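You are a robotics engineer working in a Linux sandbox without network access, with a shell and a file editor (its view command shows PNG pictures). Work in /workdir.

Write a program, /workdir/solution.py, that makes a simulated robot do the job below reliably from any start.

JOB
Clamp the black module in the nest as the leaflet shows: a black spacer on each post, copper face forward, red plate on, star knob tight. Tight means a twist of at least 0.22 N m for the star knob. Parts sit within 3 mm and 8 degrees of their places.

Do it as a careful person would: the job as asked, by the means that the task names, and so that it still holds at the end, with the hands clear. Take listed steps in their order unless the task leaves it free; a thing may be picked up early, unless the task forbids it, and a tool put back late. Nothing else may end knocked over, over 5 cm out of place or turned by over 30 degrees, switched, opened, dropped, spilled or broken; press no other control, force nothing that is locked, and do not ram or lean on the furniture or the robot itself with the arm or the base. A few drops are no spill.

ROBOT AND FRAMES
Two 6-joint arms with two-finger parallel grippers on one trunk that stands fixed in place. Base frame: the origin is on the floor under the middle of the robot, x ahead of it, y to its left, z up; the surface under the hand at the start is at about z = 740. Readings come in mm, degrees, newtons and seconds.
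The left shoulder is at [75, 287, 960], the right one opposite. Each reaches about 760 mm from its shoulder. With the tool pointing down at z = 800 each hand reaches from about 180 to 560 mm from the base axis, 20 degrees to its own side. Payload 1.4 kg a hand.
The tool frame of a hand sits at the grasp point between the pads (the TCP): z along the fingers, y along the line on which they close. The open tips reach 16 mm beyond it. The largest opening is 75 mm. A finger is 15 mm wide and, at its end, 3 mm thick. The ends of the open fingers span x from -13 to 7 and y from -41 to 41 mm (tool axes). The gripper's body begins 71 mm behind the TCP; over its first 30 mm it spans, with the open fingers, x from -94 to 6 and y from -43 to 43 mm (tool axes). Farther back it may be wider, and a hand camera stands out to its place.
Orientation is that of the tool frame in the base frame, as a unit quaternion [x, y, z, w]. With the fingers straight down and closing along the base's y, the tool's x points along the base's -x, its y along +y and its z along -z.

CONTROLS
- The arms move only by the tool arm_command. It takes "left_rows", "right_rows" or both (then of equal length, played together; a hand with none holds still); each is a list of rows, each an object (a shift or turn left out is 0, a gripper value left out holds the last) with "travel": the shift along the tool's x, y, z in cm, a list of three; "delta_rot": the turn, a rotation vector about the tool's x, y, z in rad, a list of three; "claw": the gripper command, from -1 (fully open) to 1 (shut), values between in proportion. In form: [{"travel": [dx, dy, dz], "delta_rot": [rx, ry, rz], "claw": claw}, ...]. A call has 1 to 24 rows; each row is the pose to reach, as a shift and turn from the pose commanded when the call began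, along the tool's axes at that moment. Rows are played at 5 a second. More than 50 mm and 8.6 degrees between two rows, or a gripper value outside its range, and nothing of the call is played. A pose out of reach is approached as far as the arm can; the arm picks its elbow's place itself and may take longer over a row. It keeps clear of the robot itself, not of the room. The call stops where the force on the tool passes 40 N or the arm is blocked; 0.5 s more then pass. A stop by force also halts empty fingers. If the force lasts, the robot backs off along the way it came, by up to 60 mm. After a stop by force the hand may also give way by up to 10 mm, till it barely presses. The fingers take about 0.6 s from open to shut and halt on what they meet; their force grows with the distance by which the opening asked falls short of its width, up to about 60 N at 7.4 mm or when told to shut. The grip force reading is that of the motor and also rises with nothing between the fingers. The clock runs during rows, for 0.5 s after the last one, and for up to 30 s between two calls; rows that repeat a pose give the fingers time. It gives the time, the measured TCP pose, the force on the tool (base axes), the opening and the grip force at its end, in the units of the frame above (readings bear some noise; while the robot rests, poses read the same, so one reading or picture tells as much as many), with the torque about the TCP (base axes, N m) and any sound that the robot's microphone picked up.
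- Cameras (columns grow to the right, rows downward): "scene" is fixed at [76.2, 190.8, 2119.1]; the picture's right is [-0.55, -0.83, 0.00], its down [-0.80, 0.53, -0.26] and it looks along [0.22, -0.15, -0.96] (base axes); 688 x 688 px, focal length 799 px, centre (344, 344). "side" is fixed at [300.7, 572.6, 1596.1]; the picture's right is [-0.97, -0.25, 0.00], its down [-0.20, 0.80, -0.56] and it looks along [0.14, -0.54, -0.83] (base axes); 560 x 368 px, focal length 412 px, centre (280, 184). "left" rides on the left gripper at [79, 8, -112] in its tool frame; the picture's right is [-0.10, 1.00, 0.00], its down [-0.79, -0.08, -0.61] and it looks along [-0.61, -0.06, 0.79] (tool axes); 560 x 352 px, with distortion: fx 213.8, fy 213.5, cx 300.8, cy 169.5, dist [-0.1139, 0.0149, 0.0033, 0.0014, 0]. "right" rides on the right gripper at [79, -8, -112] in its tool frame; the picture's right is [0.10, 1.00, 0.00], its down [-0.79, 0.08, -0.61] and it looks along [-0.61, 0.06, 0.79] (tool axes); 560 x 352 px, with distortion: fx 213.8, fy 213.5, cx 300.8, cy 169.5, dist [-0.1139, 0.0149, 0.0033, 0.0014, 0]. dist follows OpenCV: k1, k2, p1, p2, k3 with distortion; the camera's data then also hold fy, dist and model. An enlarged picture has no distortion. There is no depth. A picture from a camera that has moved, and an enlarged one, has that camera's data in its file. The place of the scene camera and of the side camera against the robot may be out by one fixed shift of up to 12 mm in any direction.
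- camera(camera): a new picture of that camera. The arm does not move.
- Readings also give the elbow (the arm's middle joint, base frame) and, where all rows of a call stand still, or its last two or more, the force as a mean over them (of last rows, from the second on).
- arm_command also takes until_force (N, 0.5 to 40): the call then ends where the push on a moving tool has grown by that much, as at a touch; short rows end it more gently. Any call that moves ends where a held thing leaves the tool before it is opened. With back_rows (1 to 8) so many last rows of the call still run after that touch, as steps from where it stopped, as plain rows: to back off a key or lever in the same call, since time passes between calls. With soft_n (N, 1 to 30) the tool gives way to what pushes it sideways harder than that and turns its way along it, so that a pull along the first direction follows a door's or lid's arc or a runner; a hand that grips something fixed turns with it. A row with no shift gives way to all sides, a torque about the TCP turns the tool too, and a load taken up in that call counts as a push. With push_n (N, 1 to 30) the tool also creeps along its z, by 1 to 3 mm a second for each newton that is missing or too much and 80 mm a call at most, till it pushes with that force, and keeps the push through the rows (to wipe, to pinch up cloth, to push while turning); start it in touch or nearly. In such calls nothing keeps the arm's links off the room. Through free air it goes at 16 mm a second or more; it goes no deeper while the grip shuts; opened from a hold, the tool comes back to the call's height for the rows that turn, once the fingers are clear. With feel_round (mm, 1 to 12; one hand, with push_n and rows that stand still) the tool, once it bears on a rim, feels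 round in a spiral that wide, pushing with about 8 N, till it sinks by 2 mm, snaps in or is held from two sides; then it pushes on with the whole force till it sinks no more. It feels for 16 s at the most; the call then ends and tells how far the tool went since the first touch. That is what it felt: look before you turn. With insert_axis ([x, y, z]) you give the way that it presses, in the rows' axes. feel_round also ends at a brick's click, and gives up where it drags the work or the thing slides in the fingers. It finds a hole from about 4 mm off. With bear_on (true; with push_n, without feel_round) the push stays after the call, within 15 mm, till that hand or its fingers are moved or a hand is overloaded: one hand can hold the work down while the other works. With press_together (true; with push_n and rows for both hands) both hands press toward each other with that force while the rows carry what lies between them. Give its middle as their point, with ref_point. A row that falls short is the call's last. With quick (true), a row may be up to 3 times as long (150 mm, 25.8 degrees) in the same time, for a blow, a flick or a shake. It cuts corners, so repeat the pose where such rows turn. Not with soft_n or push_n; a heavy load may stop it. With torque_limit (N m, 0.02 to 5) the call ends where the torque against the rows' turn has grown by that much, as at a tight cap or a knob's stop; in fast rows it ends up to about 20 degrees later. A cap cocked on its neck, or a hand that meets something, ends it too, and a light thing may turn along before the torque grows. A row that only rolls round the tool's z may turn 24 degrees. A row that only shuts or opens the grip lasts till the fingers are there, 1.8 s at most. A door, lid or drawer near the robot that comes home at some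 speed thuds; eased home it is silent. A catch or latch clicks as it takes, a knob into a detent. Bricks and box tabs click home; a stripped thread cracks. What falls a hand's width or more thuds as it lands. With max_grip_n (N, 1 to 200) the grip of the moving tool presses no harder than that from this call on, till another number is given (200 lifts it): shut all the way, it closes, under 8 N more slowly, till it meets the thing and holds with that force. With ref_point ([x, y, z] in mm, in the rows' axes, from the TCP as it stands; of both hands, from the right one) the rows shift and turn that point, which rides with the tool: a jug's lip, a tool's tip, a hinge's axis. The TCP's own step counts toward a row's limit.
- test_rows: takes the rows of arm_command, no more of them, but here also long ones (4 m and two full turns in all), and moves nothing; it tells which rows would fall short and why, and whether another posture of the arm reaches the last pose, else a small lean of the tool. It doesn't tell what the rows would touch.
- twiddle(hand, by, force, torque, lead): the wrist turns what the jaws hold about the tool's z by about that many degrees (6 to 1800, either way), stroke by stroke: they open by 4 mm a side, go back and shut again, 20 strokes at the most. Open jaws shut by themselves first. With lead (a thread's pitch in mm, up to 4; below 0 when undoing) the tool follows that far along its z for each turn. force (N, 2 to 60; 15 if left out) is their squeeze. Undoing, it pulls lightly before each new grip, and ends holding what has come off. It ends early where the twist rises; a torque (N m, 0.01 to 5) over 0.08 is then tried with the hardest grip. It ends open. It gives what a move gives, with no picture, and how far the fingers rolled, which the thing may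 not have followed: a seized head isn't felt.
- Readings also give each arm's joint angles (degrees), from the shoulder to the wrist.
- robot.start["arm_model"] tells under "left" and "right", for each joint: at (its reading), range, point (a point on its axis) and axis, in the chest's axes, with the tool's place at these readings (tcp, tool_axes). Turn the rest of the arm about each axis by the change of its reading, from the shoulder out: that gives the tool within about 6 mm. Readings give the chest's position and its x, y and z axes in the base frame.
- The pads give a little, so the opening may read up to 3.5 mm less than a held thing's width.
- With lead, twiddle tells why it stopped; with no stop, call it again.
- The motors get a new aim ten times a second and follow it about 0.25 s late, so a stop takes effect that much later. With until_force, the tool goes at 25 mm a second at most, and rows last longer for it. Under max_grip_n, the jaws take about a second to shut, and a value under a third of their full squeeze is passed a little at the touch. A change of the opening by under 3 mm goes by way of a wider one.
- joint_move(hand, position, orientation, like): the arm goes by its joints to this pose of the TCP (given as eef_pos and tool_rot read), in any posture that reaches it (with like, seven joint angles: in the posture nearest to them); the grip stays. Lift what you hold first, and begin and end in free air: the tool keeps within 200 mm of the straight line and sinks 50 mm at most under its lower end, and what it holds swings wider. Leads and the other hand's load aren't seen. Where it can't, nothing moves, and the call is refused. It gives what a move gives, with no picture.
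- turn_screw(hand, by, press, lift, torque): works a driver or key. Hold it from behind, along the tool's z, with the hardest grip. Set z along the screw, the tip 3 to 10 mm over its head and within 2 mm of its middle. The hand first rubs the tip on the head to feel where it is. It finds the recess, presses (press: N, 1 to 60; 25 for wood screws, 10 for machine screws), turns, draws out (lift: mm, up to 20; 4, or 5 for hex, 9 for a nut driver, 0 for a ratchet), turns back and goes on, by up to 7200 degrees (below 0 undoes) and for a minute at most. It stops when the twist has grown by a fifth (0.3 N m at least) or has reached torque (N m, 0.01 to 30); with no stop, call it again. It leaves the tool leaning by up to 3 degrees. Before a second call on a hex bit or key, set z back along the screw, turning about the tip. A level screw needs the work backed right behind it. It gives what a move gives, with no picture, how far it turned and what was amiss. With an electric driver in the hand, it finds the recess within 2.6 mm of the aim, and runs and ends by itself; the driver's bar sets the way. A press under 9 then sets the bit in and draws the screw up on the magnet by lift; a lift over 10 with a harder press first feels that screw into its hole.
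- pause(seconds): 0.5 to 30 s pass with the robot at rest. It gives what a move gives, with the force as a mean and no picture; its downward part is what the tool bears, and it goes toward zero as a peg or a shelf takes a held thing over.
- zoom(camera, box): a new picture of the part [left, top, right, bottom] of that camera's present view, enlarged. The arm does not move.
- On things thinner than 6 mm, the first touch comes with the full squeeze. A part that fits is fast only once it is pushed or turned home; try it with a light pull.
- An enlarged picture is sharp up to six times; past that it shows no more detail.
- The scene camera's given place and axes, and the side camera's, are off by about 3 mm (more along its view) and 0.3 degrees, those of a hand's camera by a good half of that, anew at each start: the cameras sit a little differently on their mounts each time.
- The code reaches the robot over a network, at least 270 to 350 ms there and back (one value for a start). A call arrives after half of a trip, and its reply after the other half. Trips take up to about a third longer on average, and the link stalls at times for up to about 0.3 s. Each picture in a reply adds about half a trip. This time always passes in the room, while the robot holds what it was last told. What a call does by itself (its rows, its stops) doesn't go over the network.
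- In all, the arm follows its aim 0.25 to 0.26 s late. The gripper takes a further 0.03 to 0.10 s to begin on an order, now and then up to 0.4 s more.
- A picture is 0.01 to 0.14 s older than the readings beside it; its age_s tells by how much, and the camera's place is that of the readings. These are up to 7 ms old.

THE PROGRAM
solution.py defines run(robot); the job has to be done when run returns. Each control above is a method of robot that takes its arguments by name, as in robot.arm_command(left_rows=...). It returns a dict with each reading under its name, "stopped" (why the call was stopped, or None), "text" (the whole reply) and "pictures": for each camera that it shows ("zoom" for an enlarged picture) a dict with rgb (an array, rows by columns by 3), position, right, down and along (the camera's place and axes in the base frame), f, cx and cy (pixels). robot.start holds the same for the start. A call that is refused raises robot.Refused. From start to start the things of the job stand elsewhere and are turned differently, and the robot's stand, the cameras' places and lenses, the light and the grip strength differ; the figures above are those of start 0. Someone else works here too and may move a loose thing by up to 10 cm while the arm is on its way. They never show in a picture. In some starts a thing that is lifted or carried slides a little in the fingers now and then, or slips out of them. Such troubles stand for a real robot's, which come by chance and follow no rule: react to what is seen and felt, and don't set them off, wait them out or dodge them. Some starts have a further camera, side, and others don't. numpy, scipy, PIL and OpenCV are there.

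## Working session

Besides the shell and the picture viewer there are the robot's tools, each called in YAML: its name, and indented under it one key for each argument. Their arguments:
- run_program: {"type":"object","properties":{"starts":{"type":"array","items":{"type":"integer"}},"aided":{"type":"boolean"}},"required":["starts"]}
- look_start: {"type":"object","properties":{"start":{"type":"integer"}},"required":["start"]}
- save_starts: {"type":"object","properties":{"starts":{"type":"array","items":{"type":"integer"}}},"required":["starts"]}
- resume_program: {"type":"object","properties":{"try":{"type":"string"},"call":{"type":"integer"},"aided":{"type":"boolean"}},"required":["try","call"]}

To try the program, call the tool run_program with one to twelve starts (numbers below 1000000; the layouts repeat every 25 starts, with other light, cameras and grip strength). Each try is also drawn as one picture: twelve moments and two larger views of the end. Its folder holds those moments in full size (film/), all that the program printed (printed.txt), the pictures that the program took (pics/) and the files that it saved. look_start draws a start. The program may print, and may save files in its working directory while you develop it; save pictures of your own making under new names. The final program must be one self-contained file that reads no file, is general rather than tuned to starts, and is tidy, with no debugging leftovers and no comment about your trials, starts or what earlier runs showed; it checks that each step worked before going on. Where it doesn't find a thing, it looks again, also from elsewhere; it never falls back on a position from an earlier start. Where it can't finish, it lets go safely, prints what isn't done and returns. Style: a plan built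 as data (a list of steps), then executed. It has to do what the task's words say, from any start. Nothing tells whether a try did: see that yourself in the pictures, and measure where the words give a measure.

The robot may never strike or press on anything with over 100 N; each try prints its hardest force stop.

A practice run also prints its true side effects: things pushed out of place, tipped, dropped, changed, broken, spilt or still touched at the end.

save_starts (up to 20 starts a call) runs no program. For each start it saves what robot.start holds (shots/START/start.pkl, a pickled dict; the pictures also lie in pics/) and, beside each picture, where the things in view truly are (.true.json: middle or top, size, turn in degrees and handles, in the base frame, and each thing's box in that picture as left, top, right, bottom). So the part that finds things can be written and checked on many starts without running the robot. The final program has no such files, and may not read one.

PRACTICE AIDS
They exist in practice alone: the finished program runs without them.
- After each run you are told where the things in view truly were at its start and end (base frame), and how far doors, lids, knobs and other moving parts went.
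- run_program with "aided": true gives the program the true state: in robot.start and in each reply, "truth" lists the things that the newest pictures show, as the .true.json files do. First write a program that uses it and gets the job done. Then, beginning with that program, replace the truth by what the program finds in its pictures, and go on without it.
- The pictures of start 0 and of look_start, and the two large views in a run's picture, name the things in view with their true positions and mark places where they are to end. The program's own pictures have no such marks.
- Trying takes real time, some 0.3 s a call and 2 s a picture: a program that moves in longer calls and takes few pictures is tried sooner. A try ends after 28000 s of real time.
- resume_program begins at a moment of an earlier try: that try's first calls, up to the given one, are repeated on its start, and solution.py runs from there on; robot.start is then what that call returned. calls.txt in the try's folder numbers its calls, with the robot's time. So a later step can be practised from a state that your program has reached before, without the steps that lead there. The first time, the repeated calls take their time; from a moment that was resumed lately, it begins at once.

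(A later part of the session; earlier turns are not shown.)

```bash
cd /workdir && cat src/50_bench.py src/60_planner.py
```

```text
# ---------------------------------------------------------------- what stands where

class Thing:
    def __init__(self, kind, T, fixed=False):
        self.kind, self.T, self.fixed = kind, T, fixed

    def cage(self, margin, T=None):
        """Points that enclose it with a margin."""
        low, high = self.kind.corners.min(0) - margin, self.kind.corners.max(0) + margin
        return apply(self.T if T is None else T, list(itertools.product(*zip(low, high))))


def on_table(T):
    return upright(T[0, 3], T[1, 3], TABLE_Z, yaw_of(T))


def lengthwise(points):
    """A pose on the table in the middle of these points, with x along them and to the right."""
    along = np.linalg.eigh(np.cov(points[:, :2].T))[1][:, 1]
    return upright(*points.mean(0)[:2], TABLE_Z, np.arctan2(along[1], along[0]) % np.pi - np.pi)


def greenness(rgb):
    return (rgb[..., 1] - (rgb[..., 0] + rgb[..., 2]) / 2) / (rgb[..., 1] + 40)


def right_way_round(view, T, others):
    """A plate's pose or its half turn, whichever has the stud's hole where the picture shows no red."""
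    def openness(turned):
        pixels = view.project(apply(turned, [(x, y, 3) for x, y in circle(*STUD, 1.5, 8)]))
        shown = view.inside(pixels) & (view.cast(pixels, others)[1] > apply(inv(view.T) @ turned, (0, 0, 0))[2] - 20)
        return ((greenness(view.sample(pixels[None])[0]) + 0.25).clip(-0.25, 0.25) * shown).sum()
    return max((T, T @ upright(0, 0, 0, np.pi)), key=openness)


class Chart:
    """A view laid flat on the table, which shows where the table is bare."""
    CELL = 2.0

    def __init__(self, view, hidden_by=()):
        self.view = view
        x, y = np.meshgrid(np.arange(180, 760, self.CELL), np.arange(-640, 640, self.CELL), indexing="ij")
        self.points = np.stack([x, y, np.full_like(x, TABLE_Z + 10)], -1)
        self.pixels = view.project(self.points)
        self.seen = view.inside(self.pixels, 2)
        self.seen[self.seen] = np.isinf(view.cast(self.pixels[self.seen], hidden_by)[1])
        self.rgb = cv2.GaussianBlur(view.sample(self.pixels), (0, 0), 0.7)
        green = greenness(self.rgb)
        surely = self.seen & (green > 0.07) & (self.rgb[..., 1] > self.rgb[..., 2] * 1.08)
        if surely.sum() < 2000:
            raise Trouble("the green table is not in view")
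        self.bare = (self.seen & (green > 0.5 * np.median(green[surely])) & (self.rgb[..., 1] > self.rgb[..., 2])
                     & (self.rgb[..., 1] > 0.45 * np.median(self.rgb[surely, 1])))
        light = self.rgb.max(-1)
        self.dark = light < 0.4 * np.median(self.rgb[surely, 1])
        self.reddish = self.rgb[..., 0] > 1.3 * self.rgb[..., 1] + 5
        patches = label(binary_opening(self.bare, iterations=3))[0]
        table = patches == np.bincount(patches[patches > 0]).argmax()
        outline = cv2.convexHull(cv2.findNonZero(table.astype(np.uint8)))
        self.top = cv2.fillConvexPoly(np.zeros(x.shape, np.uint8), outline, 1) > 0

    def colours(self, scene):
        """The colour that a scene should give each cell."""
        colours = np.full(self.top.shape, GREEN)
        colours[self.top] = self.view.cast(self.pixels[self.top], scene)[0]
        return colours

    def blobs(self, mask, least):
        """The patches of a mask with at least this area, largest first."""
        patches, count = label(binary_opening(mask & self.top & self.seen, iterations=2))
        areas = np.bincount(patches.ravel())[1:] * self.CELL ** 2
        return [patches == i + 1 for i in np.argsort(-areas) if areas[i] >= least]


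class Bench:
    """The things found so far and the room that they leave."""

    def __init__(self):
        self.things, self.nest, self.spots, self.fallen = [], None, np.zeros((0, 3)), set()

    def lose(self, thing):
        """Gives up a part that has fallen, and may now lie anyhow and anywhere."""
        self.things.remove(thing)
        self.fallen.add(thing.kind)

    def may_lie_askew(self, kind):
        return kind in self.fallen and kind in (MODULE, PLATE)

    def loose(self, kind):
        return [thing for thing in self.things if thing.kind is kind and not thing.fixed]

    def missing(self):
        return [kind for kind, count in NEEDED.items() if sum(thing.kind is kind for thing in self.things) < count]

    def scene(self, *but):
        return [(thing.kind.solids, thing.T) for thing in self.things if thing not in but]

    def room(self, points, *but):
        """The least distance (up to 40 mm) of each set of points from the things."""
        out = np.full(points.shape[:-1], 40.0)
        for thing in self.things + [Thing(TRUNK, np.eye(4))]:
            if thing not in but:
                local = apply(inv(thing.T), points)
                for solid in thing.kind.bulk:
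                    near = (np.abs(local - solid.middle) < np.ptp(solid.points, axis=0) / 2 + 40).all(-1)
                    apart = (local[near] @ solid.planes[:, :3].T + solid.planes[:, 3]).max(-1)
                    out[near] = np.minimum(out[near], apart)
        return out.min(-1)

    def match(self, view, kind, guess, yaws, reach, others):
        """The best fit of a kind that lies within reach (mm) of a guess, turned by one of the yaws (degrees)."""
        def at_height(T, z):
            ray = apply(T, kind.middle) - view.T[:3, 3]
            return shift(*ray * (z - T[2, 3]) / ray[2]) @ T

        pixels = int(reach * view.f / max(apply(inv(view.T), guess[:3, 3])[2], 50)) + 2
        found = guess
        for turns, far in ((yaws, pixels), ([-3, -1.5, 0, 1.5, 3] if kind.period else [0], 8 + pixels // 16)):
            found = at_height(sweep(view, kind.solids, [kind.turned(found, (0, 0, yaw)) for yaw in turns], others, far), guess[2, 3])
        sigma = spread((8, 8, 2.5), (0.5, 0.5, 6 if kind.period else 0.01))
        fit = Fit([view], kind.solids, found, sigma, others, axes=kind.footing(found))
        if fit.share < 0.9 and self.may_lie_askew(kind):
            leaning = [kind.turned(found, (*lean, 0)) for lean in np.r_[[(0, 0)], circle(0, 0, 13, 6), circle(0, 0, 28, 12)]]
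            for raised in (-15, 0, 15, 30, 45):
                guesses = [at_height(T, guess[2, 3] + raised) for T in leaning]
                guesses = [T for T in guesses if TABLE_Z - 10 < kind.heights(T).min() < TABLE_Z + STUD_TOP]
                if guesses:
                    wide = Fit([view], kind.solids, sweep(view, kind.solids, guesses, others, pixels // 2 + 8),
                               spread(10, 10), others, (16, 12, 8, 5, 3, 3))
                    fit = wide if wide.merit > 1.2 * fit.merit and kind.heights(wide.T).min() > TABLE_Z - 10 else fit
        return fit

    def locate(self, view, kind, guess, yaws, reach, others, trust=1.0):
        """The best match of a part, any way round, and how well the picture's colours agree with it.

        The way round that was guessed is kept unless another matches more than trust times as well.
        """
        flips = [np.eye(3)] + [rot(np.pi * axis) for axis in np.eye(3) if kind is MODULE]
        fits = [self.match(view, kind, guess @ pose(R, kind.middle - R @ kind.middle), yaws, reach, others) for R in flips]
        if kind is PLATE:
            fits = [Fit([view], kind.solids, right_way_round(view, fits[0].T, others), spread(3, (0.5, 0.5, 2)), others)]
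        matches = [(fit, agreement(view, kind.solids, fit.T, others)) for fit in fits]
        return max(matches, key=lambda match: match[0].merit * match[1] ** 4 * (trust if match[0] is fits[0] else 1))

    def find_nest(self, chart, closer):
        blobs = [blob for blob in chart.blobs(chart.dark, 1500) if blob.sum() * chart.CELL ** 2 < 5000]
        for blob in sorted(blobs, key=lambda blob: chart.bare[binary_dilation(blob, iterations=4)].mean()):
            guess = lengthwise(chart.points[blob]) @ shift(y=18)
            fit = self.match(closer(Thing(NEST, guess).cage(30)), NEST, guess, range(-6, 7, 4), 25, [])
            if fit.share > 0.6:
                self.nest = Thing(NEST, on_table(fit.T), fixed=True)
                self.things.append(self.nest)
                leaflet = max((self.match(chart.view, LEAFLET, self.nest.T @ shift(x, 85), range(-15, 16, 5),
                                          45, self.scene()[:1]) for x in range(-160, 161, 80)), key=lambda fit: fit.count)
                self.things.append(Thing(LEAFLET, on_table(leaflet.T), fixed=True))
                return

    def identify(self, view, points, red):
        """The missing part that best explains these points of a chart, or None."""
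        guess, others = lengthwise(points), self.scene()
        extent = np.linalg.norm(points - points.mean(0), axis=1).max()
        found = []
        for kind in self.missing():
            if (kind is PLATE) != red or kind is not PLATE and kind.radius > 1.6 * extent + 4:
                continue
            yaws = {SPACER: [0], KNOB: range(0, 60, 10)}.get(kind, range(-18, 19, 6))
            reach = np.clip(extent - kind.radius, 0, 60) + 16
            if self.may_lie_askew(kind):
                yaws, reach = range(-90, 90, 9), reach + 25
            for rest in kind.rests[::2] if kind in self.fallen else kind.rests[:1]:
                fit, agrees = self.locate(view, kind, guess @ rest, yaws, reach, others)
                T = kind.settled(fit.T)
                if fit.share > 0.5 and fit.count >= 12 and agrees > 0.8 and self.room(apply(T, [kind.middle])) > 3:
                    found.append((fit.merit * agrees ** 4, Thing(kind, T)))
        return max(found, key=lambda item: item[0])[1] if found else None

    def survey(self, view, closer, hidden_by=()):
        """Adds the things that a view shows on the table; closer gives an enlarged view of some points."""
        chart = Chart(view, hidden_by)
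        if self.nest is None:
            self.find_nest(chart, closer)
        if self.nest is None:
            return
        if not len(self.spots):
            self.spots = chart.points[::12, ::12][binary_erosion(chart.top, iterations=30)[::12, ::12]]
        for thing in [thing for thing in self.things if not thing.fixed]:
            shown = (chart.colours([(thing.kind.solids, thing.T)]) != GREEN) & chart.seen
            if shown.any() and chart.bare[shown].mean() > 0.5:
                self.things.remove(thing)
        done = np.zeros_like(chart.top)
        for _ in range(14):
            expected = chart.colours(self.scene())
            known = binary_dilation(expected != GREEN, iterations=3)
            if any(map(self.may_lie_askew, self.missing())):
                known &= ~(chart.reddish & (expected <= BLACK) | chart.dark & (expected <= GREY))
            blobs = [blob for blob in chart.blobs(~chart.bare & ~known & ~done, 110)
                     if (chart.bare | known)[binary_dilation(blob, iterations=4) & ~blob].mean() > 0.5]
            if not blobs or not self.missing():
                return
            points = chart.points[blobs[0]]
            red = np.median(greenness(chart.rgb[blobs[0]])) < -0.35
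            thing = self.identify(closer(np.r_[points + (25, 25, 30), points - (25, 25, 10)]), points, red)
            if thing is not None:
                self.things.append(thing)
            else:
                done |= blobs[0]


# ---------------------------------------------------------------- choosing grips and ways

CARRY_Z = TABLE_Z + STUD_TOP + 10
LEANS = [(tilt, 0) for tilt in (0, 10, 20, 27, 33, 38)]
QUARTER_TURN_LEANS = [(35, -20), (-30, 20)]
OPENING = 11.0
STROKE = 60 * DEG
RELAY_COST = 6.0


def filled(solids, spacing):
    """Points spread through some solids."""
    pairs = [pair for solid in solids for pair in itertools.combinations(solid.points, 2)]
    points = np.concatenate([np.linspace(a, b, 2 + int(norm(a - b) / spacing)) for a, b in pairs])
    return points[np.unique((points / spacing).round(), axis=0, return_index=True)[1]]


FINGER = np.r_[fingers(0)[2].points, filled(fingers(0)[2:3], 4.5), filled(fingers(0)[3:], 13)]
BODY = filled([box((-94, 6), (-62, 62), (-100, -54), BLACK), box((58, 100), (-28, 28), (-135, -92), BLACK)], 21)


def hand_points(gap):
    finger = FINGER + (0, gap / 2, 0)
    return np.r_[finger, finger * (1, -1, 1), BODY]


def placed(Ts, points):
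    """The points under each of many poses."""
    return points @ np.swapaxes(Ts[..., :3, :3], -1, -2) + Ts[..., None, :3, 3]


class Grips:
    """The ways to hold a kind: tool poses in its frame, for each side and lean.

    A side is a rest of the kind, the hand's turn (degrees), the width gripped and the place of the fingertips.
    A lean is the hand's tilt (degrees) and how far beyond that place it grips.
    """

    def __init__(self, sides, leans=LEANS, flats=1):
        self.widths = np.array([width for _, _, width, _ in sides], float)
        self.firm = np.array([turn % flats == 0 for _, turn, _, _ in sides])
        self.centred = np.array([beyond == 0 for _, beyond in leans])
        self.T = np.array([[inv(rest) @ self.grip(turn * DEG, tips, tilt * DEG, beyond) for tilt, beyond in leans]
                           for rest, turn, _, tips in sides])

    @staticmethod
    def grip(turn, tips, tilt, beyond):
        R = pointing(turn, tilt)
        pinch = R @ (-2, 0, 9) - rot([0, 0, turn])[:, 0] * beyond
        return pose(R, np.subtract(tips, (*pinch[:2], (FINGER @ R.T)[:, 2].min())))


GRIPS = {SPACER: Grips([(np.eye(4), turn, 22, (0, 0, 3.5)) for turn in range(0, 360, 15)]),
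         KNOB: Grips([(np.eye(4), turn, 35, (0, 0, 21.5)) for turn in range(0, 360, 15)], flats=60),
         PLATE: Grips([(np.eye(4), turn, 60 if turn % 180 else 10, (0, -10, 8.5)) for turn in range(0, 360, 90)]),
         MODULE: Grips([(rest, turn, width, (0, 0, tips)) for turn in (0, 180) for rest, width, tips
                        in zip(MODULE.rests, (20, 20, 42, 42), (21.5, 21.5, 3.5, 3.5))], LEANS + QUARTER_TURN_LEANS)}


def costs(bench, arm, thing, T):
    """What each grip costs with a thing at pose T: inf where it is out of reach or has no room."""
    grips = GRIPS[thing.kind]
    tools = T @ grips.T
    above = shift(z=CARRY_Z - thing.kind.heights(T).min()) @ tools
    q = arm.roughly(tools)
    slack = np.minimum(arm.chain.slack(q), arm.chain.slack(arm.roughly(above)))
    over_table = placed(tools, BODY)[..., 2].min(-1) - TABLE_Z - 12
    usable, room = (slack > 3) & (over_table > 0), np.zeros(slack.shape)
    for side in np.flatnonzero(usable.any(1)):
        points = placed(tools[side, usable[side]], hand_points(grips.widths[side] + OPENING))
        room[side, usable[side]] = np.minimum(bench.room(points, thing), bench.room(points + (0, 0, 25), thing))
    room, tilt = np.minimum(room, over_table), np.arccos(np.clip(-tools[..., 2, 2], -1, 1))
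    cost = 30 / np.clip(room, 1, 15) + 60 / np.clip(slack, 1, 25) + (tilt / (20 * DEG)) ** 2
    for failed in arm.failed_at:
        cost += 10 * (np.abs(q - failed).max(-1) < 8 * DEG)
    return np.where(room > 1.5, cost + (q[..., 5] / 1.2) ** 2 + 6 * q[..., 4] ** 2, np.inf)


def stroke_costs(bench, arm, knob, T):
    """What each grip on the knob costs at the worst point of a clockwise stroke that begins with it."""
    cost = costs(bench, arm, knob, T)
    return np.max([np.roll(cost, k, 0) for k in range(1 + round(len(cost) * STROKE / (2 * np.pi)))], axis=0)


class Transfer:
    """The cheapest way for one arm to take a thing from one pose and set it down at another."""

    def __init__(self, arm, thing, goal, take, leave, final=False):
        grips = GRIPS[thing.kind]
        take = np.where(grips.firm[:, None], take, np.inf)
        if thing.kind.period < np.pi:
            total = take[:, None] + leave[None]
        else:
            total = np.where(np.eye(len(take), dtype=bool)[..., None], (take + leave)[:, None], np.inf)
        first, second, lean = np.unravel_index(total.argmin(), total.shape)
        self.arm, self.thing, self.cost, self.final = arm, thing, total.min(), final
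        self.grip, self.width = grips.T[first, lean], grips.widths[first]
        self.goal = goal @ grips.T[second, lean] @ inv(self.grip)


def free_poses(bench, thing):
    """Poses on the table where a thing can be set down for a new grip; a fallen one may also go on end."""
    kind, now = thing.kind, thing.kind.rest(thing.T)
    rests = [rest for rest in kind.rests if rest is now or tilt_of(now) > 1 and (tilt_of(rest) < 1 or abs(rest[2, 0]) > 0.5)]
    yaws = np.arange(0, 360, 20) * DEG if kind.period > np.pi else [0]
    body, spots, poses = filled(kind.bulk, 12), [], []
    for x, y, _ in sorted(bench.spots, key=lambda spot: np.hypot(spot[0] - 340, 0.6 * (spot[1] - 0.3 * thing.T[1, 3]))):
        if len(spots) < 14 and all(np.hypot(x - u, y - v) > 40 for u, v in spots):
            Ts = np.array([upright(x, y, TABLE_Z, yaw) @ rest for yaw in yaws for rest in rests])
            Ts = Ts[bench.room(placed(Ts, body), thing) > 18]
            spots += [(x, y)] * bool(len(Ts))
            poses += list(Ts)
    return poses


def choose(bench, arms, things, goal):
    """The next transfer that brings one of the things to a goal, by way of up to three free poses if need be."""
    def cheapest(transfers):
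        return min(transfers, key=lambda transfer: transfer.cost)

    take = {(arm, thing): costs(bench, arm, thing, thing.T) for arm in arms for thing in things}
    leave = {arm: np.where(GRIPS[things[0].kind].centred, costs(bench, arm, things[0], goal), np.inf) for arm in arms}
    best = cheapest(Transfer(arm, thing, goal, cost, leave[arm], final=True) for (arm, thing), cost in take.items())
    if best.cost < 30:
        return best
    thing = min(take, key=lambda key: take[key].min())[1]
    relays = [(T, {arm: costs(bench, arm, thing, T) for arm in arms}) for T in free_poses(bench, thing)]
    for _ in range(3 if relays else 0):
        onward = [RELAY_COST + min(Transfer(arm, thing, goal, there[arm], leave[arm]).cost for arm in arms) for _, there in relays]
        best = cheapest([best] + [Transfer(arm, thing, T, take[arm, thing], there[arm] + rest)
                                  for (T, there), rest in zip(relays, onward) for arm in arms])
        leave = {arm: np.min([there[arm] + rest for (_, there), rest in zip(relays, onward)], axis=0) for arm in arms}
    if not np.isfinite(best.cost):
        raise Trouble(f"no grip brings the {thing.kind.name} to its place")
    return best


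def route(bench, arm, goal, gap):
    """Readings along a free way from where the arm is to a true pose."""
    points, but = hand_points(gap), ()
    if arm.held is not None:
        points, but = np.r_[points, apply(arm.grip, filled(arm.held.kind.bulk, 12))], (arm.held,)
    start = arm.T
    ways = []
    for back, up in ((0, 0), (30, 20), (70, 30), (120, 50)):
        corners = [start, shift(-back, 0, up) @ start, shift(-back, 0, up) @ goal, goal] if back else [start, goal]
        if min(arm.chain.slack(arm.readings(T)) for T in corners[1:-1] or [goal]) < -2:
            continue
        Ts = []
        for A, B in zip(corners, corners[1:]):
            first, last = arm.readings(A), arm.readings(B)
            count = 2 + int(max(norm(A[:3, 3] - B[:3, 3]) / 26, np.abs(last - first).max() / (5.5 * DEG)))
            for part in eased(count):
                T = arm.truly(first + (last - first) * part)
                Ts.append(shift(z=A[2, 3] + (B[2, 3] - A[2, 3]) * part - T[2, 3]) @ T)
        room = bench.room(placed(np.array(Ts), points), *but)
        ways.append((room.min(), Ts))
        if room.min() >= min(10, room[0] - 1, room[-1] - 1):
            break
    room, Ts = max(ways, key=lambda way: way[0], default=(0, []))
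    if room < 2:
        raise Trouble("no free way for the arm")
    return [arm.readings(T) for T in Ts]


def viewpoints(bench, arm, target):
    """Tool poses, clear of everything, from which the hand's camera sees a point."""
    Ts = []
    for yaw, tilt, away in itertools.product(range(-120, 121, 20), (-10, 5, 20, 35), (200, 260, 320)):
        R = pointing(yaw * DEG, tilt * DEG)
        Ts.append(pose(R, target - R @ (arm.mount[:3, 3] + away * np.array([-0.4, 0, 0.917]))))
    Ts = np.array(Ts)
    Ts = Ts[(arm.chain.slack(arm.roughly(Ts)) > 10) & (Ts[:, 2, 3] > CARRY_Z + 35)]
    return Ts[bench.room(placed(Ts, hand_points(75))) > 39]
```

```bash
cd /workdir && cat src/70_skills.py src/80_plan.py
```

```text
# ---------------------------------------------------------------- skills

HOLD_SIGMA = spread((1.5, 0.6, 1.5), (0.4, 0.8, 0.4))
PECKS = [(0, 0), (0, 0), (1.8, 0), (-1.8, 0), (0, 1.8), (0, -1.8)]
TIGHT, GUARD = 0.55, 0.9


class Worker:
    def __init__(self, robot):
        self.robot, self.bench = robot, Bench()
        self.arms = [Arm(robot, name) for name in ("left", "right")]
        self.cameras = [Camera(robot, name) for name in ("scene", "side") if name in robot.start["pictures"]]
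        self.busy = None

    # ---- moving

    def park(self):
        """Draws the working arm back beside its shoulder, out of the other's way and the cameras' view."""
        arm = self.busy
        if arm is not None:
            turn = np.sign(arm.chain.base[1]) * 65 * DEG
            self.travel(arm, pose(pointing(turn, 0), arm.chain.base + 215 * np.array([np.cos(turn), np.sin(turn), 0])))
        self.busy = None

    def rise(self, arm):
        lowest = apply(arm.T, hand_points(0))[:, 2].min()
        if arm.held is not None:
            lowest = min(lowest, arm.held.kind.heights(arm.T @ arm.grip).min())
        tops = [thing.kind.heights(thing.T).max() for thing in self.bench.things
                if thing.kind in (KNOB, MODULE) and thing is not arm.held]
        clear = max([CARRY_Z] + [top + 12 for top in tops])
        if lowest < clear - 3:
            arm.line(shift(z=clear - lowest) @ arm.T, 18)

    def travel(self, arm, goal, gap=None):
        if self.busy is not arm:
            self.park()
        self.busy = arm
        arm.play(arm.leading(route(self.bench, arm, goal, arm.gap if gap is None else gap)), gap)
        if not arm.command_known:
            with suppress(self.robot.Refused):
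                arm.jump(arm.readings(goal))

    # ---- looking

    def in_the_way(self, arm, *but):
        """All that a hand's camera may see besides the given things."""
        scene = [(fingers(arm.gap, UNKNOWN, 1.0), arm.T)] + self.bench.scene(arm.held, *but)
        if arm.held is not None and arm.held not in but:
            scene.append((arm.held.kind.solids, arm.T @ arm.grip))
        return scene

    def survey_from(self, arm):
        self.bench.survey(arm.look(), arm.look, [(fingers(arm.gap, UNKNOWN, 6.0), arm.T)])

    def survey_room(self, camera):
        self.park()
        self.bench.survey(camera.picture(), camera.picture)

    def overlook(self, arm, target, rank=0):
        """Brings a hand's camera to one of the places from which it looks down on a point."""
        options = viewpoints(self.bench, arm, target)
        if not len(options):
            raise Trouble("no place to look from")
        eyes = (options @ arm.mount)[:, :3, 3] - target
        order = np.argsort(np.hypot(*eyes[:, :2].T) - eyes[:, 2] + 40 * np.abs(arm.roughly(options)[:, 5]))
        self.travel(arm, options[order[rank * len(order) // 3]], 60)

    def search(self):
        """Looks for the parts that are not accounted for, from one place after another."""
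        def hand_survey(arm, x):
            self.overlook(arm, apply(self.bench.nest.T, (x, -50, 0)))
            self.survey_from(arm)

        left, right = self.arms
        looks = [(self.survey_room, self.cameras[0])]
        looks += [(hand_survey, arm, x) for arm, x in ((left, -280), (left, -90), (right, 90), (right, 280))]
        if self.busy is not None and not self.bench.fallen:
            looks.insert(0, (self.survey_from, self.busy))
        for look, *arguments in looks:
            if self.bench.missing():
                try:
                    look(*arguments)
                except Trouble as trouble:
                    print(f"While searching: {trouble}")

    def calibrate(self, arm):
        """Learns where the arm and its fingers truly are, from views of the nest in unlike postures."""
        nest = self.bench.nest
        options = viewpoints(self.bench, arm, apply(nest.T, (0, 0, 25)))
        postures, tried, views = arm.roughly(options), [], []
        while len(arm.sightings) < 5 and len(tried) < min(9, len(options)):
            apart = np.linalg.norm(postures[:, None] - postures[tried], axis=2).min(1) if tried else arm.chain.slack(postures)
            tried.append(apart.argmax())
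            self.travel(arm, options[tried[-1]], 60)
            doubt = 20 if len(arm.sightings) > 1 else 45
            view = arm.look(np.r_[nest.cage(doubt / 2), apply(arm.T, [(0, -45, 0), (0, 45, 0)])])
            others = self.in_the_way(arm)[:1]
            guesses = [shift(*view.T[:3, 2] * deeper) @ nest.T @ upright(0, 0, 0, yaw * DEG)
                       for deeper in (-doubt / 2, 0, doubt / 2) for yaw in (-4, 0, 4)]
            found = sweep(view, NEST.solids, guesses, others, int(doubt * view.f / 200))
            fit = Fit([view], NEST.solids, found, spread(20, 4), others, reaches=(16, 10, 6, 3, 3))
            if fit.share > 0.55 and fit.count > 60:
                arm.sightings.append((arm.q.copy(), nest.T @ inv(fit.T) @ view.T))
                arm.calibrate()
            view.T = arm.mount
            views.append(view)
        if len(arm.sightings) < 3:
            raise Trouble(f"the {arm.name} hand's camera does not find the nest")
        if views:
            arm.mount = inv(Fit(views, fingers(arm.gap), np.eye(4), spread(2, 0.001), reaches=(8, 5, 3)).T) @ arm.mount
            arm.calibrate()

    def sight(self, arm, thing, T, reach):
        """Where the hand's camera sees a loose thing that should lie within reach of pose T."""
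        view, kind = arm.look(thing.cage(reach + 4, T)), thing.kind
        others, yaws = self.in_the_way(arm, thing), [-6, 0, 6] if kind.period else [0]
        if reach > 8:
            fit, agrees = self.bench.locate(view, kind, T, yaws, reach, others, trust=1.15)
        else:
            tilt = 3 if self.bench.may_lie_askew(kind) else 0.5
            fit = Fit([view], kind.solids, T, spread(2, (tilt, tilt, 1 if kind.period else 0.01)), others,
                      (20, 10, 5, 3, 3), kind.footing(T))
            if fit.share < 0.8:
                fit = max(fit, self.bench.match(view, kind, T, yaws, reach, others), key=lambda fit: fit.merit)
            agrees = 1.0 if fit.share > 0.8 else agreement(view, kind.solids, fit.T, others)
        note("sight", [(round(fit.share, 2), fit.count, round(agrees, 2))])
        if fit.share < 0.55 or fit.count < 20 or agrees < (0.78 if reach > 8 else 0.6):
            self.bench.things.remove(thing)
            raise Trouble(f"the {kind.name} is not where it was seen")
        return kind.levelled(fit.T)

    def sight_nest(self, arm, T, doubt, view=None):
        """Refines the nest's pose as the hand's camera sees it, by its own edges and the parts on its posts."""
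        nest = self.bench.nest
        view = view or arm.look(nest.cage(0, T))
        on_posts = [thing for thing in self.bench.things if thing.fixed and thing.kind in (SPACER, PLATE)]
        solids = NEST.solids + [solid.moved(inv(nest.T) @ thing.T) for thing in on_posts for solid in thing.kind.solids]
        others = [(part, T @ inv(nest.T) @ at) for part, at in self.bench.scene(arm.held, nest, *on_posts)]
        others += self.in_the_way(arm, *[thing for thing in self.bench.things if thing is not arm.held])
        fit = Fit([view], solids, T, spread(doubt, 0.4), others, reaches=(8, 5, 3, 2) if doubt < 2 else (14, 8, 5, 3, 2))
        return fit.T if fit.share > 0.5 else T

    def sight_held(self, arm):
        """Measures how the part sits in the fingers, in which it may have slid or swung."""
        thing, guess = arm.held, arm.T @ arm.grip
        view, solids, others = arm.look(thing.cage(6, guess)), thing.kind.solids, self.in_the_way(arm, thing)
        fit = Fit([view], solids, guess, HOLD_SIGMA, others, (22, 12, 6, 3, 3), arm.T)
        if fit.share < 0.95:
            slides = [arm.T @ nudge([0, 0, out, 0, swing * DEG, 0]) @ arm.grip for out in (0, 6) for swing in range(-24, 25, 6)]
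            found = sweep(view, solids, slides, others, int(view.f / 16))
            wide = Fit([view], solids, guess, HOLD_SIGMA * (4, 1.5, 4, 2, 12, 2), others, (16, 10, 6, 3, 3), arm.T, found)
            if wide.share > fit.share + 0.05 and wide.count > 0.8 * fit.count:
                fit = wide
        if fit.share < 0.4:
            raise Trouble(f"the {thing.kind.name} does not sit well in the fingers")
        arm.grip = inv(arm.T) @ fit.T

    def confirm(self, arm, thing):
        """Checks that a part stands at its place in the nest, from a second and third side if need be."""
        nest, kind = self.bench.nest, thing.kind
        for rank in range(3):
            if rank:
                self.overlook(arm, thing.T[:3, 3], rank - 1)
            view = arm.look(np.r_[nest.cage(0), thing.cage(0)])
            moved = self.sight_nest(arm, nest.T, 3, view) @ inv(nest.T)
            others = self.in_the_way(arm)[:1] + [(solids, moved @ T) for solids, T in self.bench.scene(thing)]
            fits = [Fit([view], kind.solids, moved @ thing.T @ upright(0, 0, 0, yaw * DEG), spread(1.5, (1, 1, 3)), others)
                    for yaw in (range(0, 60, 10) if kind is KNOB else [0])]
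            fit = max(fits, key=lambda fit: fit.count * fit.share)
            off = fit.T[:3, 3] - (moved @ thing.T)[:3, 3]
            note("confirm", off, fit.share, fit.count, agreement(view, kind.solids, fit.T, others))
            if fit.share > 0.55 and norm(off) < 2.5 and agreement(view, kind.solids, fit.T, others) > 0.75:
                return
        raise Trouble(f"the {kind.name} is not seen at its place")

    def keep(self, arm, thing):
        """Counts a part as in its place only if it is seen there."""
        try:
            self.confirm(arm, thing)
        except Trouble:
            self.bench.lose(thing)
            raise

    # ---- handling

    def pick(self, transfer):
        """Grips a part and lifts it; False if it turned out to lie otherwise, so that the grip must be chosen anew."""
        arm, thing, grip = transfer.arm, transfer.thing, transfer.grip
        kind, gap = thing.kind, transfer.width + OPENING
        self.travel(arm, shift(z=CARRY_Z - TABLE_Z) @ thing.T @ grip, min(gap + 20, 75))
        seen = self.sight(arm, thing, thing.T, 30)
        change, thing.T = between(thing.T, kind.settled(seen)), kind.settled(seen)
        if norm(change[:3]) > 8 or norm(change[3:]) > 12 * DEG:
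            return False
        rest = kind.rest(seen)
        over = kind.heights(rest).max() + 6 - apply(rest @ grip, FINGER)[:, 2].min()
        arm.line(seen @ shift(*rest[2, :3] * over) @ grip, gap=gap)
        seen = self.sight(arm, thing, seen, 8)
        arm.line(seen @ shift(*rest[2, :3] * 2) @ grip, 8)
        arm.reach(seen @ grip, 1.0)
        seen = self.sight(arm, thing, seen, 5)
        arm.reach(seen @ grip, 2.5)
        off = between(arm.T, seen @ grip)
        if norm(off[:3]) > 7:
            raise Trouble(f"the fingers do not get round the {kind.name}")
        arm.play([arm.command] * 5, [gap - 5, transfer.width, 0, 0, 0])
        note("shut", off / [1, 1, 1, DEG, DEG, DEG], arm.gap)
        if abs(arm.gap - transfer.width + 1) > 4.5:
            raise Trouble(f"the fingers closed to {arm.gap:.0f} mm on the {kind.name}")
        arm.held = thing
        arm.grip = arm.first_grip = nudge(off * (1, 0, 1, 0, 1, 0)) @ inv(grip)
        self.rise(arm)
        return True

    def let_go(self, arm):
        arm.held = None
        arm.open(min(arm.gap + OPENING + 1.5, 75))
        self.rise(arm)

    def set_down(self, arm, goal):
        """Lowers the held part at a free pose until the table holds it back, and lets go."""
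        tool = goal @ inv(arm.first_grip)
        self.travel(arm, shift(z=CARRY_Z - TABLE_Z) @ tool)
        arm.line(shift(z=14) @ tool)
        for depth in range(2, 20, 5):
            arm.line(shift(z=-depth) @ tool, 4)
            note("setting", depth, arm.T[2, 3] - tool[2, 3], arm.force)
            if arm.T[2, 3] - tool[2, 3] > 3 - depth:
                break
        arm.held.T = goal
        self.let_go(arm)

    def fetch(self, kind, goal):
        """Takes a loose part into a hand that can bring it to its goal."""
        for _ in range(10):
            if not self.bench.loose(kind):
                raise Trouble(f"no {kind.name} is to be seen")
            transfer = choose(self.bench, self.arms, self.bench.loose(kind), goal)
            arm, tool = transfer.arm, transfer.thing.T @ transfer.grip
            note("transfer", kind.name, arm.name, transfer.final, round(np.arccos(-tool[2, 2]) / DEG), transfer.cost, transfer.thing.T[:3, 3], transfer.thing.T[2, :3] * 10)
            try:
                picked = self.pick(transfer)
            except Trouble:
                arm.failed_at += [arm.roughly(tool)] * (arm.held is None)
                raise
            if picked and transfer.final:
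                return transfer
            if picked:
                self.set_down(arm, transfer.goal)
        raise Trouble(f"the {kind.name} cannot be brought within reach")

    def insert(self, arm, place, entry):
        """Lowers the held part onto its place in the nest, which it first meets at the entry height above it."""
        nest, drift = self.bench.nest.T, np.zeros(2)

        def error():
            return (inv(nest) @ arm.T @ arm.grip - place)[:3, 3]

        def tool(x, y, height):
            return nest @ shift(x, y, height) @ place @ inv(arm.grip)

        def sink(aim, height):
            """Lowers the part without turning the hand; tells whether it got there."""
            arm.line(shift(*nest[:3, :3] @ (np.r_[aim, height] - error())) @ arm.T, 3.5)
            note("down", error(), arm.force)
            return error()[2] < max(height + 3.5, 3)

        def shaken_down(height):
            arm.wiggle(1.0)
            note("wiggled", error(), arm.force)
            return error()[2] < max(height + 3.5, 3)

        self.travel(arm, tool(0, 0, max(CARRY_Z - (nest @ place)[2, 3], entry + 14)))
        for offset in np.array(PECKS):
            self.sight_held(arm)
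            slid = between(arm.first_grip, arm.grip)
            if norm(slid[:3]) > 9 or norm(slid[3:]) > 8 * DEG:
                raise Trouble(f"the {arm.held.kind.name} has slid in the fingers")
            nest, aim = self.sight_nest(arm, nest, 4), offset - drift
            arm.reach(tool(*aim, entry + 6), 1.5)
            nest = self.sight_nest(arm, nest, 1.5)
            note("above", error(), aim)
            arm.trim(arm.grip[:3, 3], tool(*aim, entry + 6))
            note("trimmed", error() - (*aim, 0))
            height, going = entry - 7, sink(aim, entry - 7)
            if not going:
                drift = np.clip(drift + 0.5 * (error()[:2] - offset), -2, 2)
            while (going or shaken_down(height)) and height > -3:
                height = max(error()[2] - 11, -3)
                going = sink(offset, height)
            self.sight_held(arm)
            note("seen", error(), arm.force)
            if error()[2] < 3.5 and norm(error()[:2]) < 4.5:
                return
            arm.line(shift(z=entry + 14 - error()[2]) @ arm.T, 8)
        raise Trouble(f"the {arm.held.kind.name} does not go down onto its place")

    def recover(self):
        """Brings the working hand up empty, with what it held set down where it came from."""
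        arm = self.busy
        if arm is None:
            return
        if arm.held is not None and arm.gap < EMPTY:
            self.bench.lose(arm.held)
            arm.held = None
        if arm.held is not None:
            self.rise(arm)
            self.set_down(arm, arm.held.T)
        elif arm.shut and arm.gap > EMPTY:
            self.let_go(arm)
        else:
            self.rise(arm)
            arm.open(60)

    # ---- the steps of the job

    def prepare(self):
        """Parks both arms, finds the nest and the parts, and calibrates the arms."""
        for arm in self.arms:
            self.busy = arm
            self.park()
        for camera in self.cameras:
            if self.bench.nest is None:
                self.survey_room(camera)
        if self.bench.nest is None:
            raise Trouble("the nest is not to be seen")
        for arm in self.arms:
            self.calibrate(arm)

    def put(self, kind, place, met_at, early=0.0):
        """Brings a part to its place in the nest, which it meets at one height; it may slide the last early mm."""
        bench = self.bench
        goal = bench.nest.T @ shift(*place)
        if kind in bench.fallen and kind in bench.missing():
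            bench.things.append(Thing(kind, goal, fixed=True))
            with suppress(Trouble):
                return self.keep(self.busy or self.arms[0], bench.things[-1])
        if bench.missing():
            self.search()
        transfer = self.fetch(kind, shift(z=early) @ goal)
        arm, thing = transfer.arm, transfer.thing
        self.insert(arm, inv(bench.nest.T) @ transfer.goal, met_at - place[2] - early)
        thing.T, thing.fixed = shift(z=-early) @ transfer.goal, True
        self.let_go(arm)
        self.keep(arm, thing)

    def tighten(self):
        """Runs the knob down its stud, stroke by stroke, until the twist has risen to TIGHT."""
        knob = next(thing for thing in self.bench.things if thing.kind is KNOB)
        seat = self.bench.nest.T @ shift(*STUD, PLATE_TOP)
        options = {arm: stroke_costs(self.bench, arm, knob, seat) for arm in self.arms}
        arm = min(options, key=lambda arm: options[arm].min())
        grip = GRIPS[KNOB].T[np.unravel_index(options[arm].argmin(), options[arm].shape)]
        height, gap = knob.T[2, 3] - seat[2, 3], 2 * KNOB.radius + OPENING

        def tool(turn, lift=0.0):
            return seat @ upright(0, 0, height + lift, -turn) @ grip

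        def turned():
            return -yaw_of(inv(seat) @ arm.T @ inv(grip))

        def twist():
            return (arm.moment + np.cross(arm.T[:3, 3] - seat[:3, 3], arm.force) / 1000)[2]

        def arc(first, last, lift=0.0):
            return [tool(turn, lift) for turn in np.linspace(first, last, 2 + int(abs(last - first) / (6.8 * DEG)))[1:]]

        self.travel(arm, tool(0, 30), gap)
        seat = self.sight_nest(arm, self.bench.nest.T, 3) @ shift(*STUD, PLATE_TOP)
        arm.line(tool(0, 2), 6)
        arm.reach(tool(0), 1.5)
        arm.play([arm.command] * 3, [30, 0, 0])
        felt = 0.0
        for stroke in range(70):
            if abs(arm.gap - 37) > 6:
                raise Trouble(f"the fingers closed to {arm.gap:.0f} mm on the knob")
            marks = np.linspace(0, STROKE, 2 if height > 0 and felt < 0.3 else 4)
            for first, last in zip(marks, marks[1:]):
                try:
                    arm.follow(arc(first, last, -4 if stroke % 12 < 2 else 0), torque_limit=GUARD)
                except Trouble:
                    arm.follow([tool(turned() + 3 * DEG)] * 2)
                    break
                note("twist", stroke, last / DEG, turned() / DEG, float(twist()), arm.gap, (inv(seat) @ arm.T @ inv(grip))[:3, 3] - (0, 0, height))
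                if twist() > TIGHT:
                    break
            felt = twist()
            height = max(height - PITCH * turned() / (2 * np.pi), 0)
            knob.T = seat @ shift(z=height)
            if felt > TIGHT:
                break
            back = arm.leading([arm.readings(T) for T in arc(turned(), 0)])
            arm.play([arm.q] * 4 + back + back[-1:] * 3, [None, gap, gap, gap] + [gap] * len(back) + [30, 0, 0])
        else:
            raise Trouble("the knob does not become tight")
        self.let_go(arm)
        knob.T = self.bench.nest.T @ shift(*STUD, PLATE_TOP)
        self.confirm(arm, knob)

    def finish(self):
        """Checks the plate once more and takes the hands clear."""
        self.confirm(self.busy or self.arms[0], next(thing for thing in self.bench.things if thing.kind is PLATE))
        self.park()


# ---------------------------------------------------------------- the plan

Step = namedtuple("Step", "text skill arguments")
ATTEMPTS = 6


def build_plan():
    return [Step("find the nest and calibrate the arms", Worker.prepare, ()),
            *[Step(f"put a spacer on post {n}", Worker.put, (SPACER, (*post, DECK), POST_TOP))
              for n, post in enumerate(POSTS, 1)],
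            Step("put the module in its pocket, copper face forward", Worker.put, (MODULE, POCKET, DECK, 8)),
            Step("put the red plate on", Worker.put, (PLATE, (0, 0, DECK + SPACER.height), STUD_TOP)),
            Step("set the star knob on the stud", Worker.put, (KNOB, (*STUD, PLATE_TOP + THREAD_LENGTH), STUD_TOP)),
            Step("tighten the star knob", Worker.tighten, ()),
            Step("check the plate and take the hands clear", Worker.finish, ())]


def succeeds(robot, what, action, *arguments):
    try:
        action(*arguments)
    except (Trouble, robot.Refused) as trouble:
        print(f"Trouble ({what}): {trouble}")
        note("TROUBLE", what, trouble)
        return False
    return True


def run(robot):
    worker, plan = Worker(robot), build_plan()
    for done, step in enumerate(plan):
        for _ in range(ATTEMPTS):
            note_step(worker, done)
            if succeeds(robot, step.text, step.skill, worker, *step.arguments):
                break
            for _ in range(3):
                if succeeds(robot, "free the hand", worker.recover):
                    break
        else:
            succeeds(robot, "take the hands clear", worker.park)
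            print("Not done: " + "; ".join(step.text for step in plan[done:]))
            return
    print("The module is clamped and the knob is tight.")
```

```bash
cd /workdir && cat dev/debug.py dev/mk.py dev/sub.py dev/p6.py dev/p7.py dev/stat.py; ls -la runs/022* runs/023* runs/024* | head -80; ls -lat dev src | head -40
```

```text
import os,time,pickle,sys
np.set_printoptions(suppress=True,precision=1,linewidth=200)
_log=open('log.txt','w'); _n=[0]; _clock=[0]
def note(*a):
    print(f'[{_clock[0]}]',*[round(x,2) if isinstance(x,float) else x for x in a],file=_log,flush=True)
_Fit=Fit
class Fit(_Fit):
    def __init__(self,views,solids,guess,*a,**k):
        _Fit.__init__(self,views,solids,guess,*a,**k)
        fr=sys._getframe(1); who=fr.f_code.co_name
        while who in('match','locate','<listcomp>','<genexpr>'): fr=fr.f_back; who=fr.f_code.co_name
        if who in('identify','find_nest','<genexpr>') or who=='confirm' and solids is KNOB.solids and self.share<.5: return
        _n[0]+=1; v=views[0]
        im=np.ascontiguousarray((255*(v.rgb[:,:,::-1]/255)**.7).astype(np.uint8))
        if self.count:
            i=0
            for o in self.outlines:
                if o.view is v:
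                    for p,g in zip(v.project(apply(self.T,o.points)),self.good[i:i+len(o.points)]):
                        cv2.circle(im,tuple(int(x) for x in (p-.5)*16),14,(0,255,0) if g else (255,0,255),-1,cv2.LINE_AA,4)
                i+=len(o.points)
        cv2.putText(im,f'{_n[0]} {who} {self.share:.2f}',(4,14),0,.5,(0,255,255),1)
        cv2.imwrite(f'f{_n[0]:03d}.jpg',im)
        pickle.dump((v.T,v.f,v.centre,guess,self.T,_clock[0]),open(f'f{_n[0]:03d}.pkl','wb'))
        note(' fit',_n[0],who,self.share,self.count,between(guess,self.T)/[1,1,1,DEG,DEG,DEG])
class _Spy:
    def __init__(s,r): s.r=r; s.start=r.start; s.Refused=r.Refused
    def __getattr__(s,n):
        def f(**k):
            out=getattr(s.r,n)(**k); _clock[0]+=1
            if out.get('stopped'): note('STOPPED',out['stopped'])
            for l in out['text'].split('\n'):
                if any(x in l.lower() for x in('sound','heard','microph','thud','click','crack')): note('SOUND',l)
            return out
        return f
import base64,zlib
_KINDS={k.name:k for k in(NEST,LEAFLET,SPACER,MODULE,PLATE,KNOB)}
_ARM=('errors','mount','given_mount','command','command_known','asked','first_grip','failed_at','shut','q','gap','sightings','grip')
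def save_state(w,extra=None):
    st=w.robot.start
    start={k:v for k,v in st.items() if k not in('pictures','truth','text')}
    start['pictures']={c:{**p,'rgb':np.zeros(p['rgb'].shape,np.uint8)} for c,p in st['pictures'].items()}
    d=dict(start=start,clock=_clock[0],things=[(t.kind.name,t.T,t.fixed) for t in w.bench.things],spots=w.bench.spots,fallen=[k.name for k in w.bench.fallen],busy=w.busy and w.busy.name,extra=extra,
           arms=[{k:getattr(a,k) for k in _ARM} for a in w.arms],held=[w.bench.things.index(a.held) if a.held in w.bench.things else None for a in w.arms])
    open(f'state{_clock[0]}.b64','wb').write(base64.b64encode(zlib.compress(pickle.dumps(d)))); note('STATE',extra)
def load_state(robot,text):
    d=pickle.loads(zlib.decompress(base64.b64decode(text))); r=_Spy(robot); r.start=d['start']; w=Worker(r); _clock[0]=d['clock']
    w.bench.things=[Thing(_KINDS[n],T,f) for n,T,f in d['things']]; w.bench.nest=w.bench.things[0]; w.bench.spots=d['spots']; w.bench.fallen={_KINDS[n] for n in d.get('fallen',())}
    for a,s,h in zip(w.arms,d['arms'],d['held']):
        a.__dict__.update(s); a.held=None if h is None else w.bench.things[h]
        if a.name==d['busy']: w.busy=a
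    return w,d['extra']

def note_step(w,i):
    note('STEP',i,build_plan()[i].text); save_state(w,i)
_run=run
def run(robot):
    global TIGHT,GUARD
    PROBE(robot)
    _run(_Spy(robot))
def PROBE(robot): pass
"""usage: mk.py [extra dev files or state.b64...]  -> solution.py = src + extras"""
import glob,sys
s=''.join(open(f).read() for f in sorted(glob.glob('/workdir/src/*.py')))
for f in sys.argv[1:]: s+='\n\n'+(f'STATE={open(f).read()!r}' if f.endswith('.b64') else open(f).read())
compile(s,'solution.py','exec'); open('/workdir/solution.py','w').write(s); print(len(s.splitlines()),'lines')
def sub(p,*pairs):
    s=open(p).read()
    for a,b in pairs:
        assert s.count(a)==1,(p,a,s.count(a))
        s=s.replace(a,b)
    open(p,'w').write(s)
def block(p,start,end,new):
    s=open(p).read(); assert s.count(start)==1,(start,s.count(start))
    a=s.index(start); b=s.index(end,a) if end else len(s)
    open(p,'w').write(s[:a]+new+s[b:])
# practice probe: let go of the module after its first lift, then see whether the program recovers
_plan=build_plan
def build_plan(): p=_plan(); return [p[0],p[5]]
_pick=Worker.pick; _dropped=[]
def _p(self,t):
    ok=_pick(self,t)
    if ok and not _dropped:
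        _dropped.append(1); a=t.arm; s=1 if int(abs(self.robot.start['left_eef_pos'][0]*10))%2 else -1
        M=a.T@a.grip
        a.line(M@nudge([0,0,-15,s*14*DEG,0,0])@inv(a.grip)); h=a.held; a.held=None
        a.play([a.command]*4,45); a.play([a.command]*4,0); a.held=h; note('DROPPED',s)
        raise Trouble('let go on purpose')
    return ok
Worker.pick=_p
def run(robot):
    class S(_Spy):
        def __getattr__(s,n):
            def f(**k):
                out=_Spy.__getattr__(s,n)(**k); s.last=out; return out
            return f
    r=S(robot); w=Worker(r); arm=w.arms[1]
    w.busy=w.arms[0]; w.park()
    M=upright(270,-27,TABLE_Z,-48*DEG)@MODULE.rests[2]; T=M@GRIPS[MODULE].T[6,7]
    w.travel(arm,shift(z=170)@T,53)
    for z in (120,80,50,170):
        arm.line(shift(z=z)@T,8); print(z,between(arm.T,shift(z=z)@T),arm.force,{k:v for k,v in r.last.items() if not k.startswith(('left','right','chest','text','pic'))},[l for l in r.last['text'].split('\n') if not l.startswith(('left_','right_','chest'))])
import sys,glob,re,collections,numpy as np
np.set_printoptions(suppress=True,precision=2,linewidth=170)
S=collections.defaultdict(list)
num=lambda s:[float(x) for x in re.findall(r'-?\d+\.?\d*(?:e-?\d+)?',s)]
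for f in sorted(sum([glob.glob(f'/workdir/runs/{p}*/log.txt') for p in sys.argv[1:]],[])):
    kind='-'; ev=[]
    for l in open(f):
        p=l.split()
        if len(p)<2 or not l.startswith('['): continue
        rest=l.split(None,2)[2] if len(p)>2 else ''
        if p[1]=='transfer': kind=p[2]
        elif p[1]=='fit' and p[3] in('sight_held','sight_nest','calibrate'): S[p[3],kind].append(num(rest)[1:3])
        elif p[1]=='sight':
            v=np.array(num(rest)).reshape(-1,3); v=v[np.argsort(-v[:,0]*v[:,2]**4)]; S['sight',kind].append(v[0])
            if len(v)>1: S['flipratio',kind].append([v[1,0]*v[1,2]**4/max(v[0,0]*v[0,2]**4,1e-9)])
        elif p[1]=='confirm': v=num(rest); S['confirm',kind].append([np.linalg.norm(v[:3])]+v[3:])
        elif p[1] in('trimmed','seen'): v=num(rest); S[p[1],kind].append([np.hypot(*v[:2]),v[2]])
        elif p[1]=='shut': v=num(rest); S['shut',kind].append(v[:3]+v[6:])
        if p[1] in('wiggled','STOPPED','SOUND','TROUBLE'): ev.append(p[0]+p[1][:4]+':'+kind)
    print(f.split('/')[-2],' '.join(ev)[:300])
for k in sorted(S):
    v=np.array(S[k]); print(*k,len(v),'min',v.min(0),'med',np.median(v,0),'max',v.max(0))
runs/022_start53:
total 1304
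drwxr-xr-x  3 agent agent    4096 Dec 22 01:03 .
drwxr-xr-x 63 agent agent    4096 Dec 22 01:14 ..
-rw-r--r--  1 agent agent    3140 Jan  1  1970 calls.txt
drwxr-xr-x  2 agent agent    4096 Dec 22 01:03 film
-rw-r--r--  1 agent agent 1219601 Jan  1  1970 film.png
-rw-r--r--  1 agent agent       0 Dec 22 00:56 log.txt
-rw-r--r--  1 agent agent    1721 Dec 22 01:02 printed.txt
-rw-r--r--  1 agent agent   92113 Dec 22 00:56 solution.py

runs/023_start53:
total 2104
drwxr-xr-x  4 agent agent    4096 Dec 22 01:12 .
drwxr-xr-x 63 agent agent    4096 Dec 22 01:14 ..
-rw-r--r--  1 agent agent   11909 Jan  1  1970 calls.txt
-rw-r--r--  1 agent agent   53571 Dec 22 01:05 f001.jpg
-rw-r--r--  1 agent agent     658 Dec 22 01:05 f001.pkl
-rw-r--r--  1 agent agent   50860 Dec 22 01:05 f002.jpg
-rw-r--r--  1 agent agent     658 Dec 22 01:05 f002.pkl
-rw-r--r--  1 agent agent   55280 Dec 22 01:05 f003.jpg
-rw-r--r--  1 agent agent     658 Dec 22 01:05 f003.pkl
-rw-r--r--  1 agent agent   52797 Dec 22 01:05 f004.jpg
-rw-r--r--  1 agent agent     658 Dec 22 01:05 f004.pkl
-rw-r--r--  1 agent agent   52510 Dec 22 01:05 f005.jpg
-rw-r--r--  1 agent agent     658 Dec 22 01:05 f005.pkl
-rw-r--r--  1 agent agent   48874 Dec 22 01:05 f006.jpg
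-rw-r--r--  1 agent agent     658 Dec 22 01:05 f006.pkl
-rw-r--r--  1 agent agent   59284 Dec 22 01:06 f007.jpg
-rw-r--r--  1 agent agent     658 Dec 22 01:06 f007.pkl
-rw-r--r--  1 agent agent   61614 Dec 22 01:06 f008.jpg
-rw-r--r--  1 agent agent     658 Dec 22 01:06 f008.pkl
-rw-r--r--  1 agent agent   61032 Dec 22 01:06 f009.jpg
-rw-r--r--  1 agent agent     658 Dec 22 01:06 f009.pkl
-rw-r--r--  1 agent agent   60105 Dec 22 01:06 f010.jpg
-rw-r--r--  1 agent agent     658 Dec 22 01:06 f010.pkl
-rw-r--r--  1 agent agent   53826 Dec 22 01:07 f011.jpg
-rw-r--r--  1 agent agent     658 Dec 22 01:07 f011.pkl
-rw-r--r--  1 agent agent   58873 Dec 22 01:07 f012.jpg
-rw-r--r--  1 agent agent     658 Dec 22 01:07 f012.pkl
drwxr-xr-x  2 agent agent    4096 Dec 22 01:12 film
-rw-r--r--  1 agent agent 1132165 Jan  1  1970 film.png
-rw-r--r--  1 agent agent     759 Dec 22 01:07 log.txt
drwxr-xr-x  2 agent agent    4096 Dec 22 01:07 pics
-rw-r--r--  1 agent agent     372 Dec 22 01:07 printed.txt
-rw-r--r--  1 agent agent   78029 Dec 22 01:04 solution.py
-rw-r--r--  1 agent agent  159143 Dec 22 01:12 tests.pkl

runs/024_start53:
total 1072
drwxr-xr-x  4 agent agent   4096 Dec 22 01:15 .
drwxr-xr-x 63 agent agent   4096 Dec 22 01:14 ..
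-rw-r--r--  1 agent agent    206 Jan  1  1970 calls.txt
drwxr-xr-x  2 agent agent   4096 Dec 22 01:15 film
-rw-r--r--  1 agent agent 993796 Jan  1  1970 film.png
-rw-r--r--  1 agent agent      0 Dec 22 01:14 log.txt
drwxr-xr-x  2 agent agent   4096 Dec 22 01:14 pics
-rw-r--r--  1 agent agent   1137 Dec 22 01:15 printed.txt
-rw-r--r--  1 agent agent  77424 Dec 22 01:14 solution.py
dev:
total 88
-rw-r--r-- 1 agent agent 3531 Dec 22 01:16 debug.py
-rw-r--r-- 1 agent agent  353 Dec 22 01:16 sub.py
drwxr-xr-x 2 agent agent 4096 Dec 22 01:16 .
-rw-r--r-- 1 agent agent  662 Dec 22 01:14 p7.py
-rw-r--r-- 1 agent agent  626 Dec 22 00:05 p6.py
-rw-r--r-- 1 agent agent  385 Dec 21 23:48 p5.py
-rw-r--r-- 1 agent agent 2016 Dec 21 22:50 refit_module.py
-rw-r--r-- 1 agent agent 1384 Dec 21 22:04 stat.py
-rw-r--r-- 1 agent agent  147 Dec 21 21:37 p4.py
-rw-r--r-- 1 agent agent 2350 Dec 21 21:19 p3.py
-rw-r--r-- 1 agent agent 1818 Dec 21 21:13 p2.py
-rw-r--r-- 1 agent agent 1939 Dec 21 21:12 lib.py
-rw-r--r-- 1 agent agent  779 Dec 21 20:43 p1.py
-rw-r--r-- 1 agent agent  390 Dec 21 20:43 mk.py
-rw-r--r-- 1 agent agent  798 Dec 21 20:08 p_survey.py
-rw-r--r-- 1 agent agent 1668 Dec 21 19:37 ba.py
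drwxr-xr-x 8 agent agent 4096 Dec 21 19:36 ..
-rw-r--r-- 1 agent agent 4279 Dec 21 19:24 base0.py
-rw-r--r-- 1 agent agent  615 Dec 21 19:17 cam.py
-rw-r--r-- 1 agent agent  461 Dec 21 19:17 kin.py
-rw-r--r-- 1 agent agent  871 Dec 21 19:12 mont.py

src:
total 100
-rw-r--r-- 1 agent agent 19983 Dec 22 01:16 70_skills.py
-rw-r--r-- 1 agent agent  9039 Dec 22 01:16 60_planner.py
-rw-r--r-- 1 agent agent 10235 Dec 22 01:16 30_vision.py
-rw-r--r-- 1 agent agent 11279 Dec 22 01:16 50_bench.py
-rw-r--r-- 1 agent agent 13547 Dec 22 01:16 40_arm.py
-rw-r--r-- 1 agent agent  5691 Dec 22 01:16 25_parts.py
-rw-r--r-- 1 agent agent  1752 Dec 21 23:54 80_plan.py
-rw-r--r-- 1 agent agent  2353 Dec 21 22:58 10_geometry.py
-rw-r--r-- 1 agent agent  3099 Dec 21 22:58 20_shapes.py
drwxr-xr-x 2 agent agent  4096 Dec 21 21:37 .
drwxr-xr-x 8 agent agent  4096 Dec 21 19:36 ..
```

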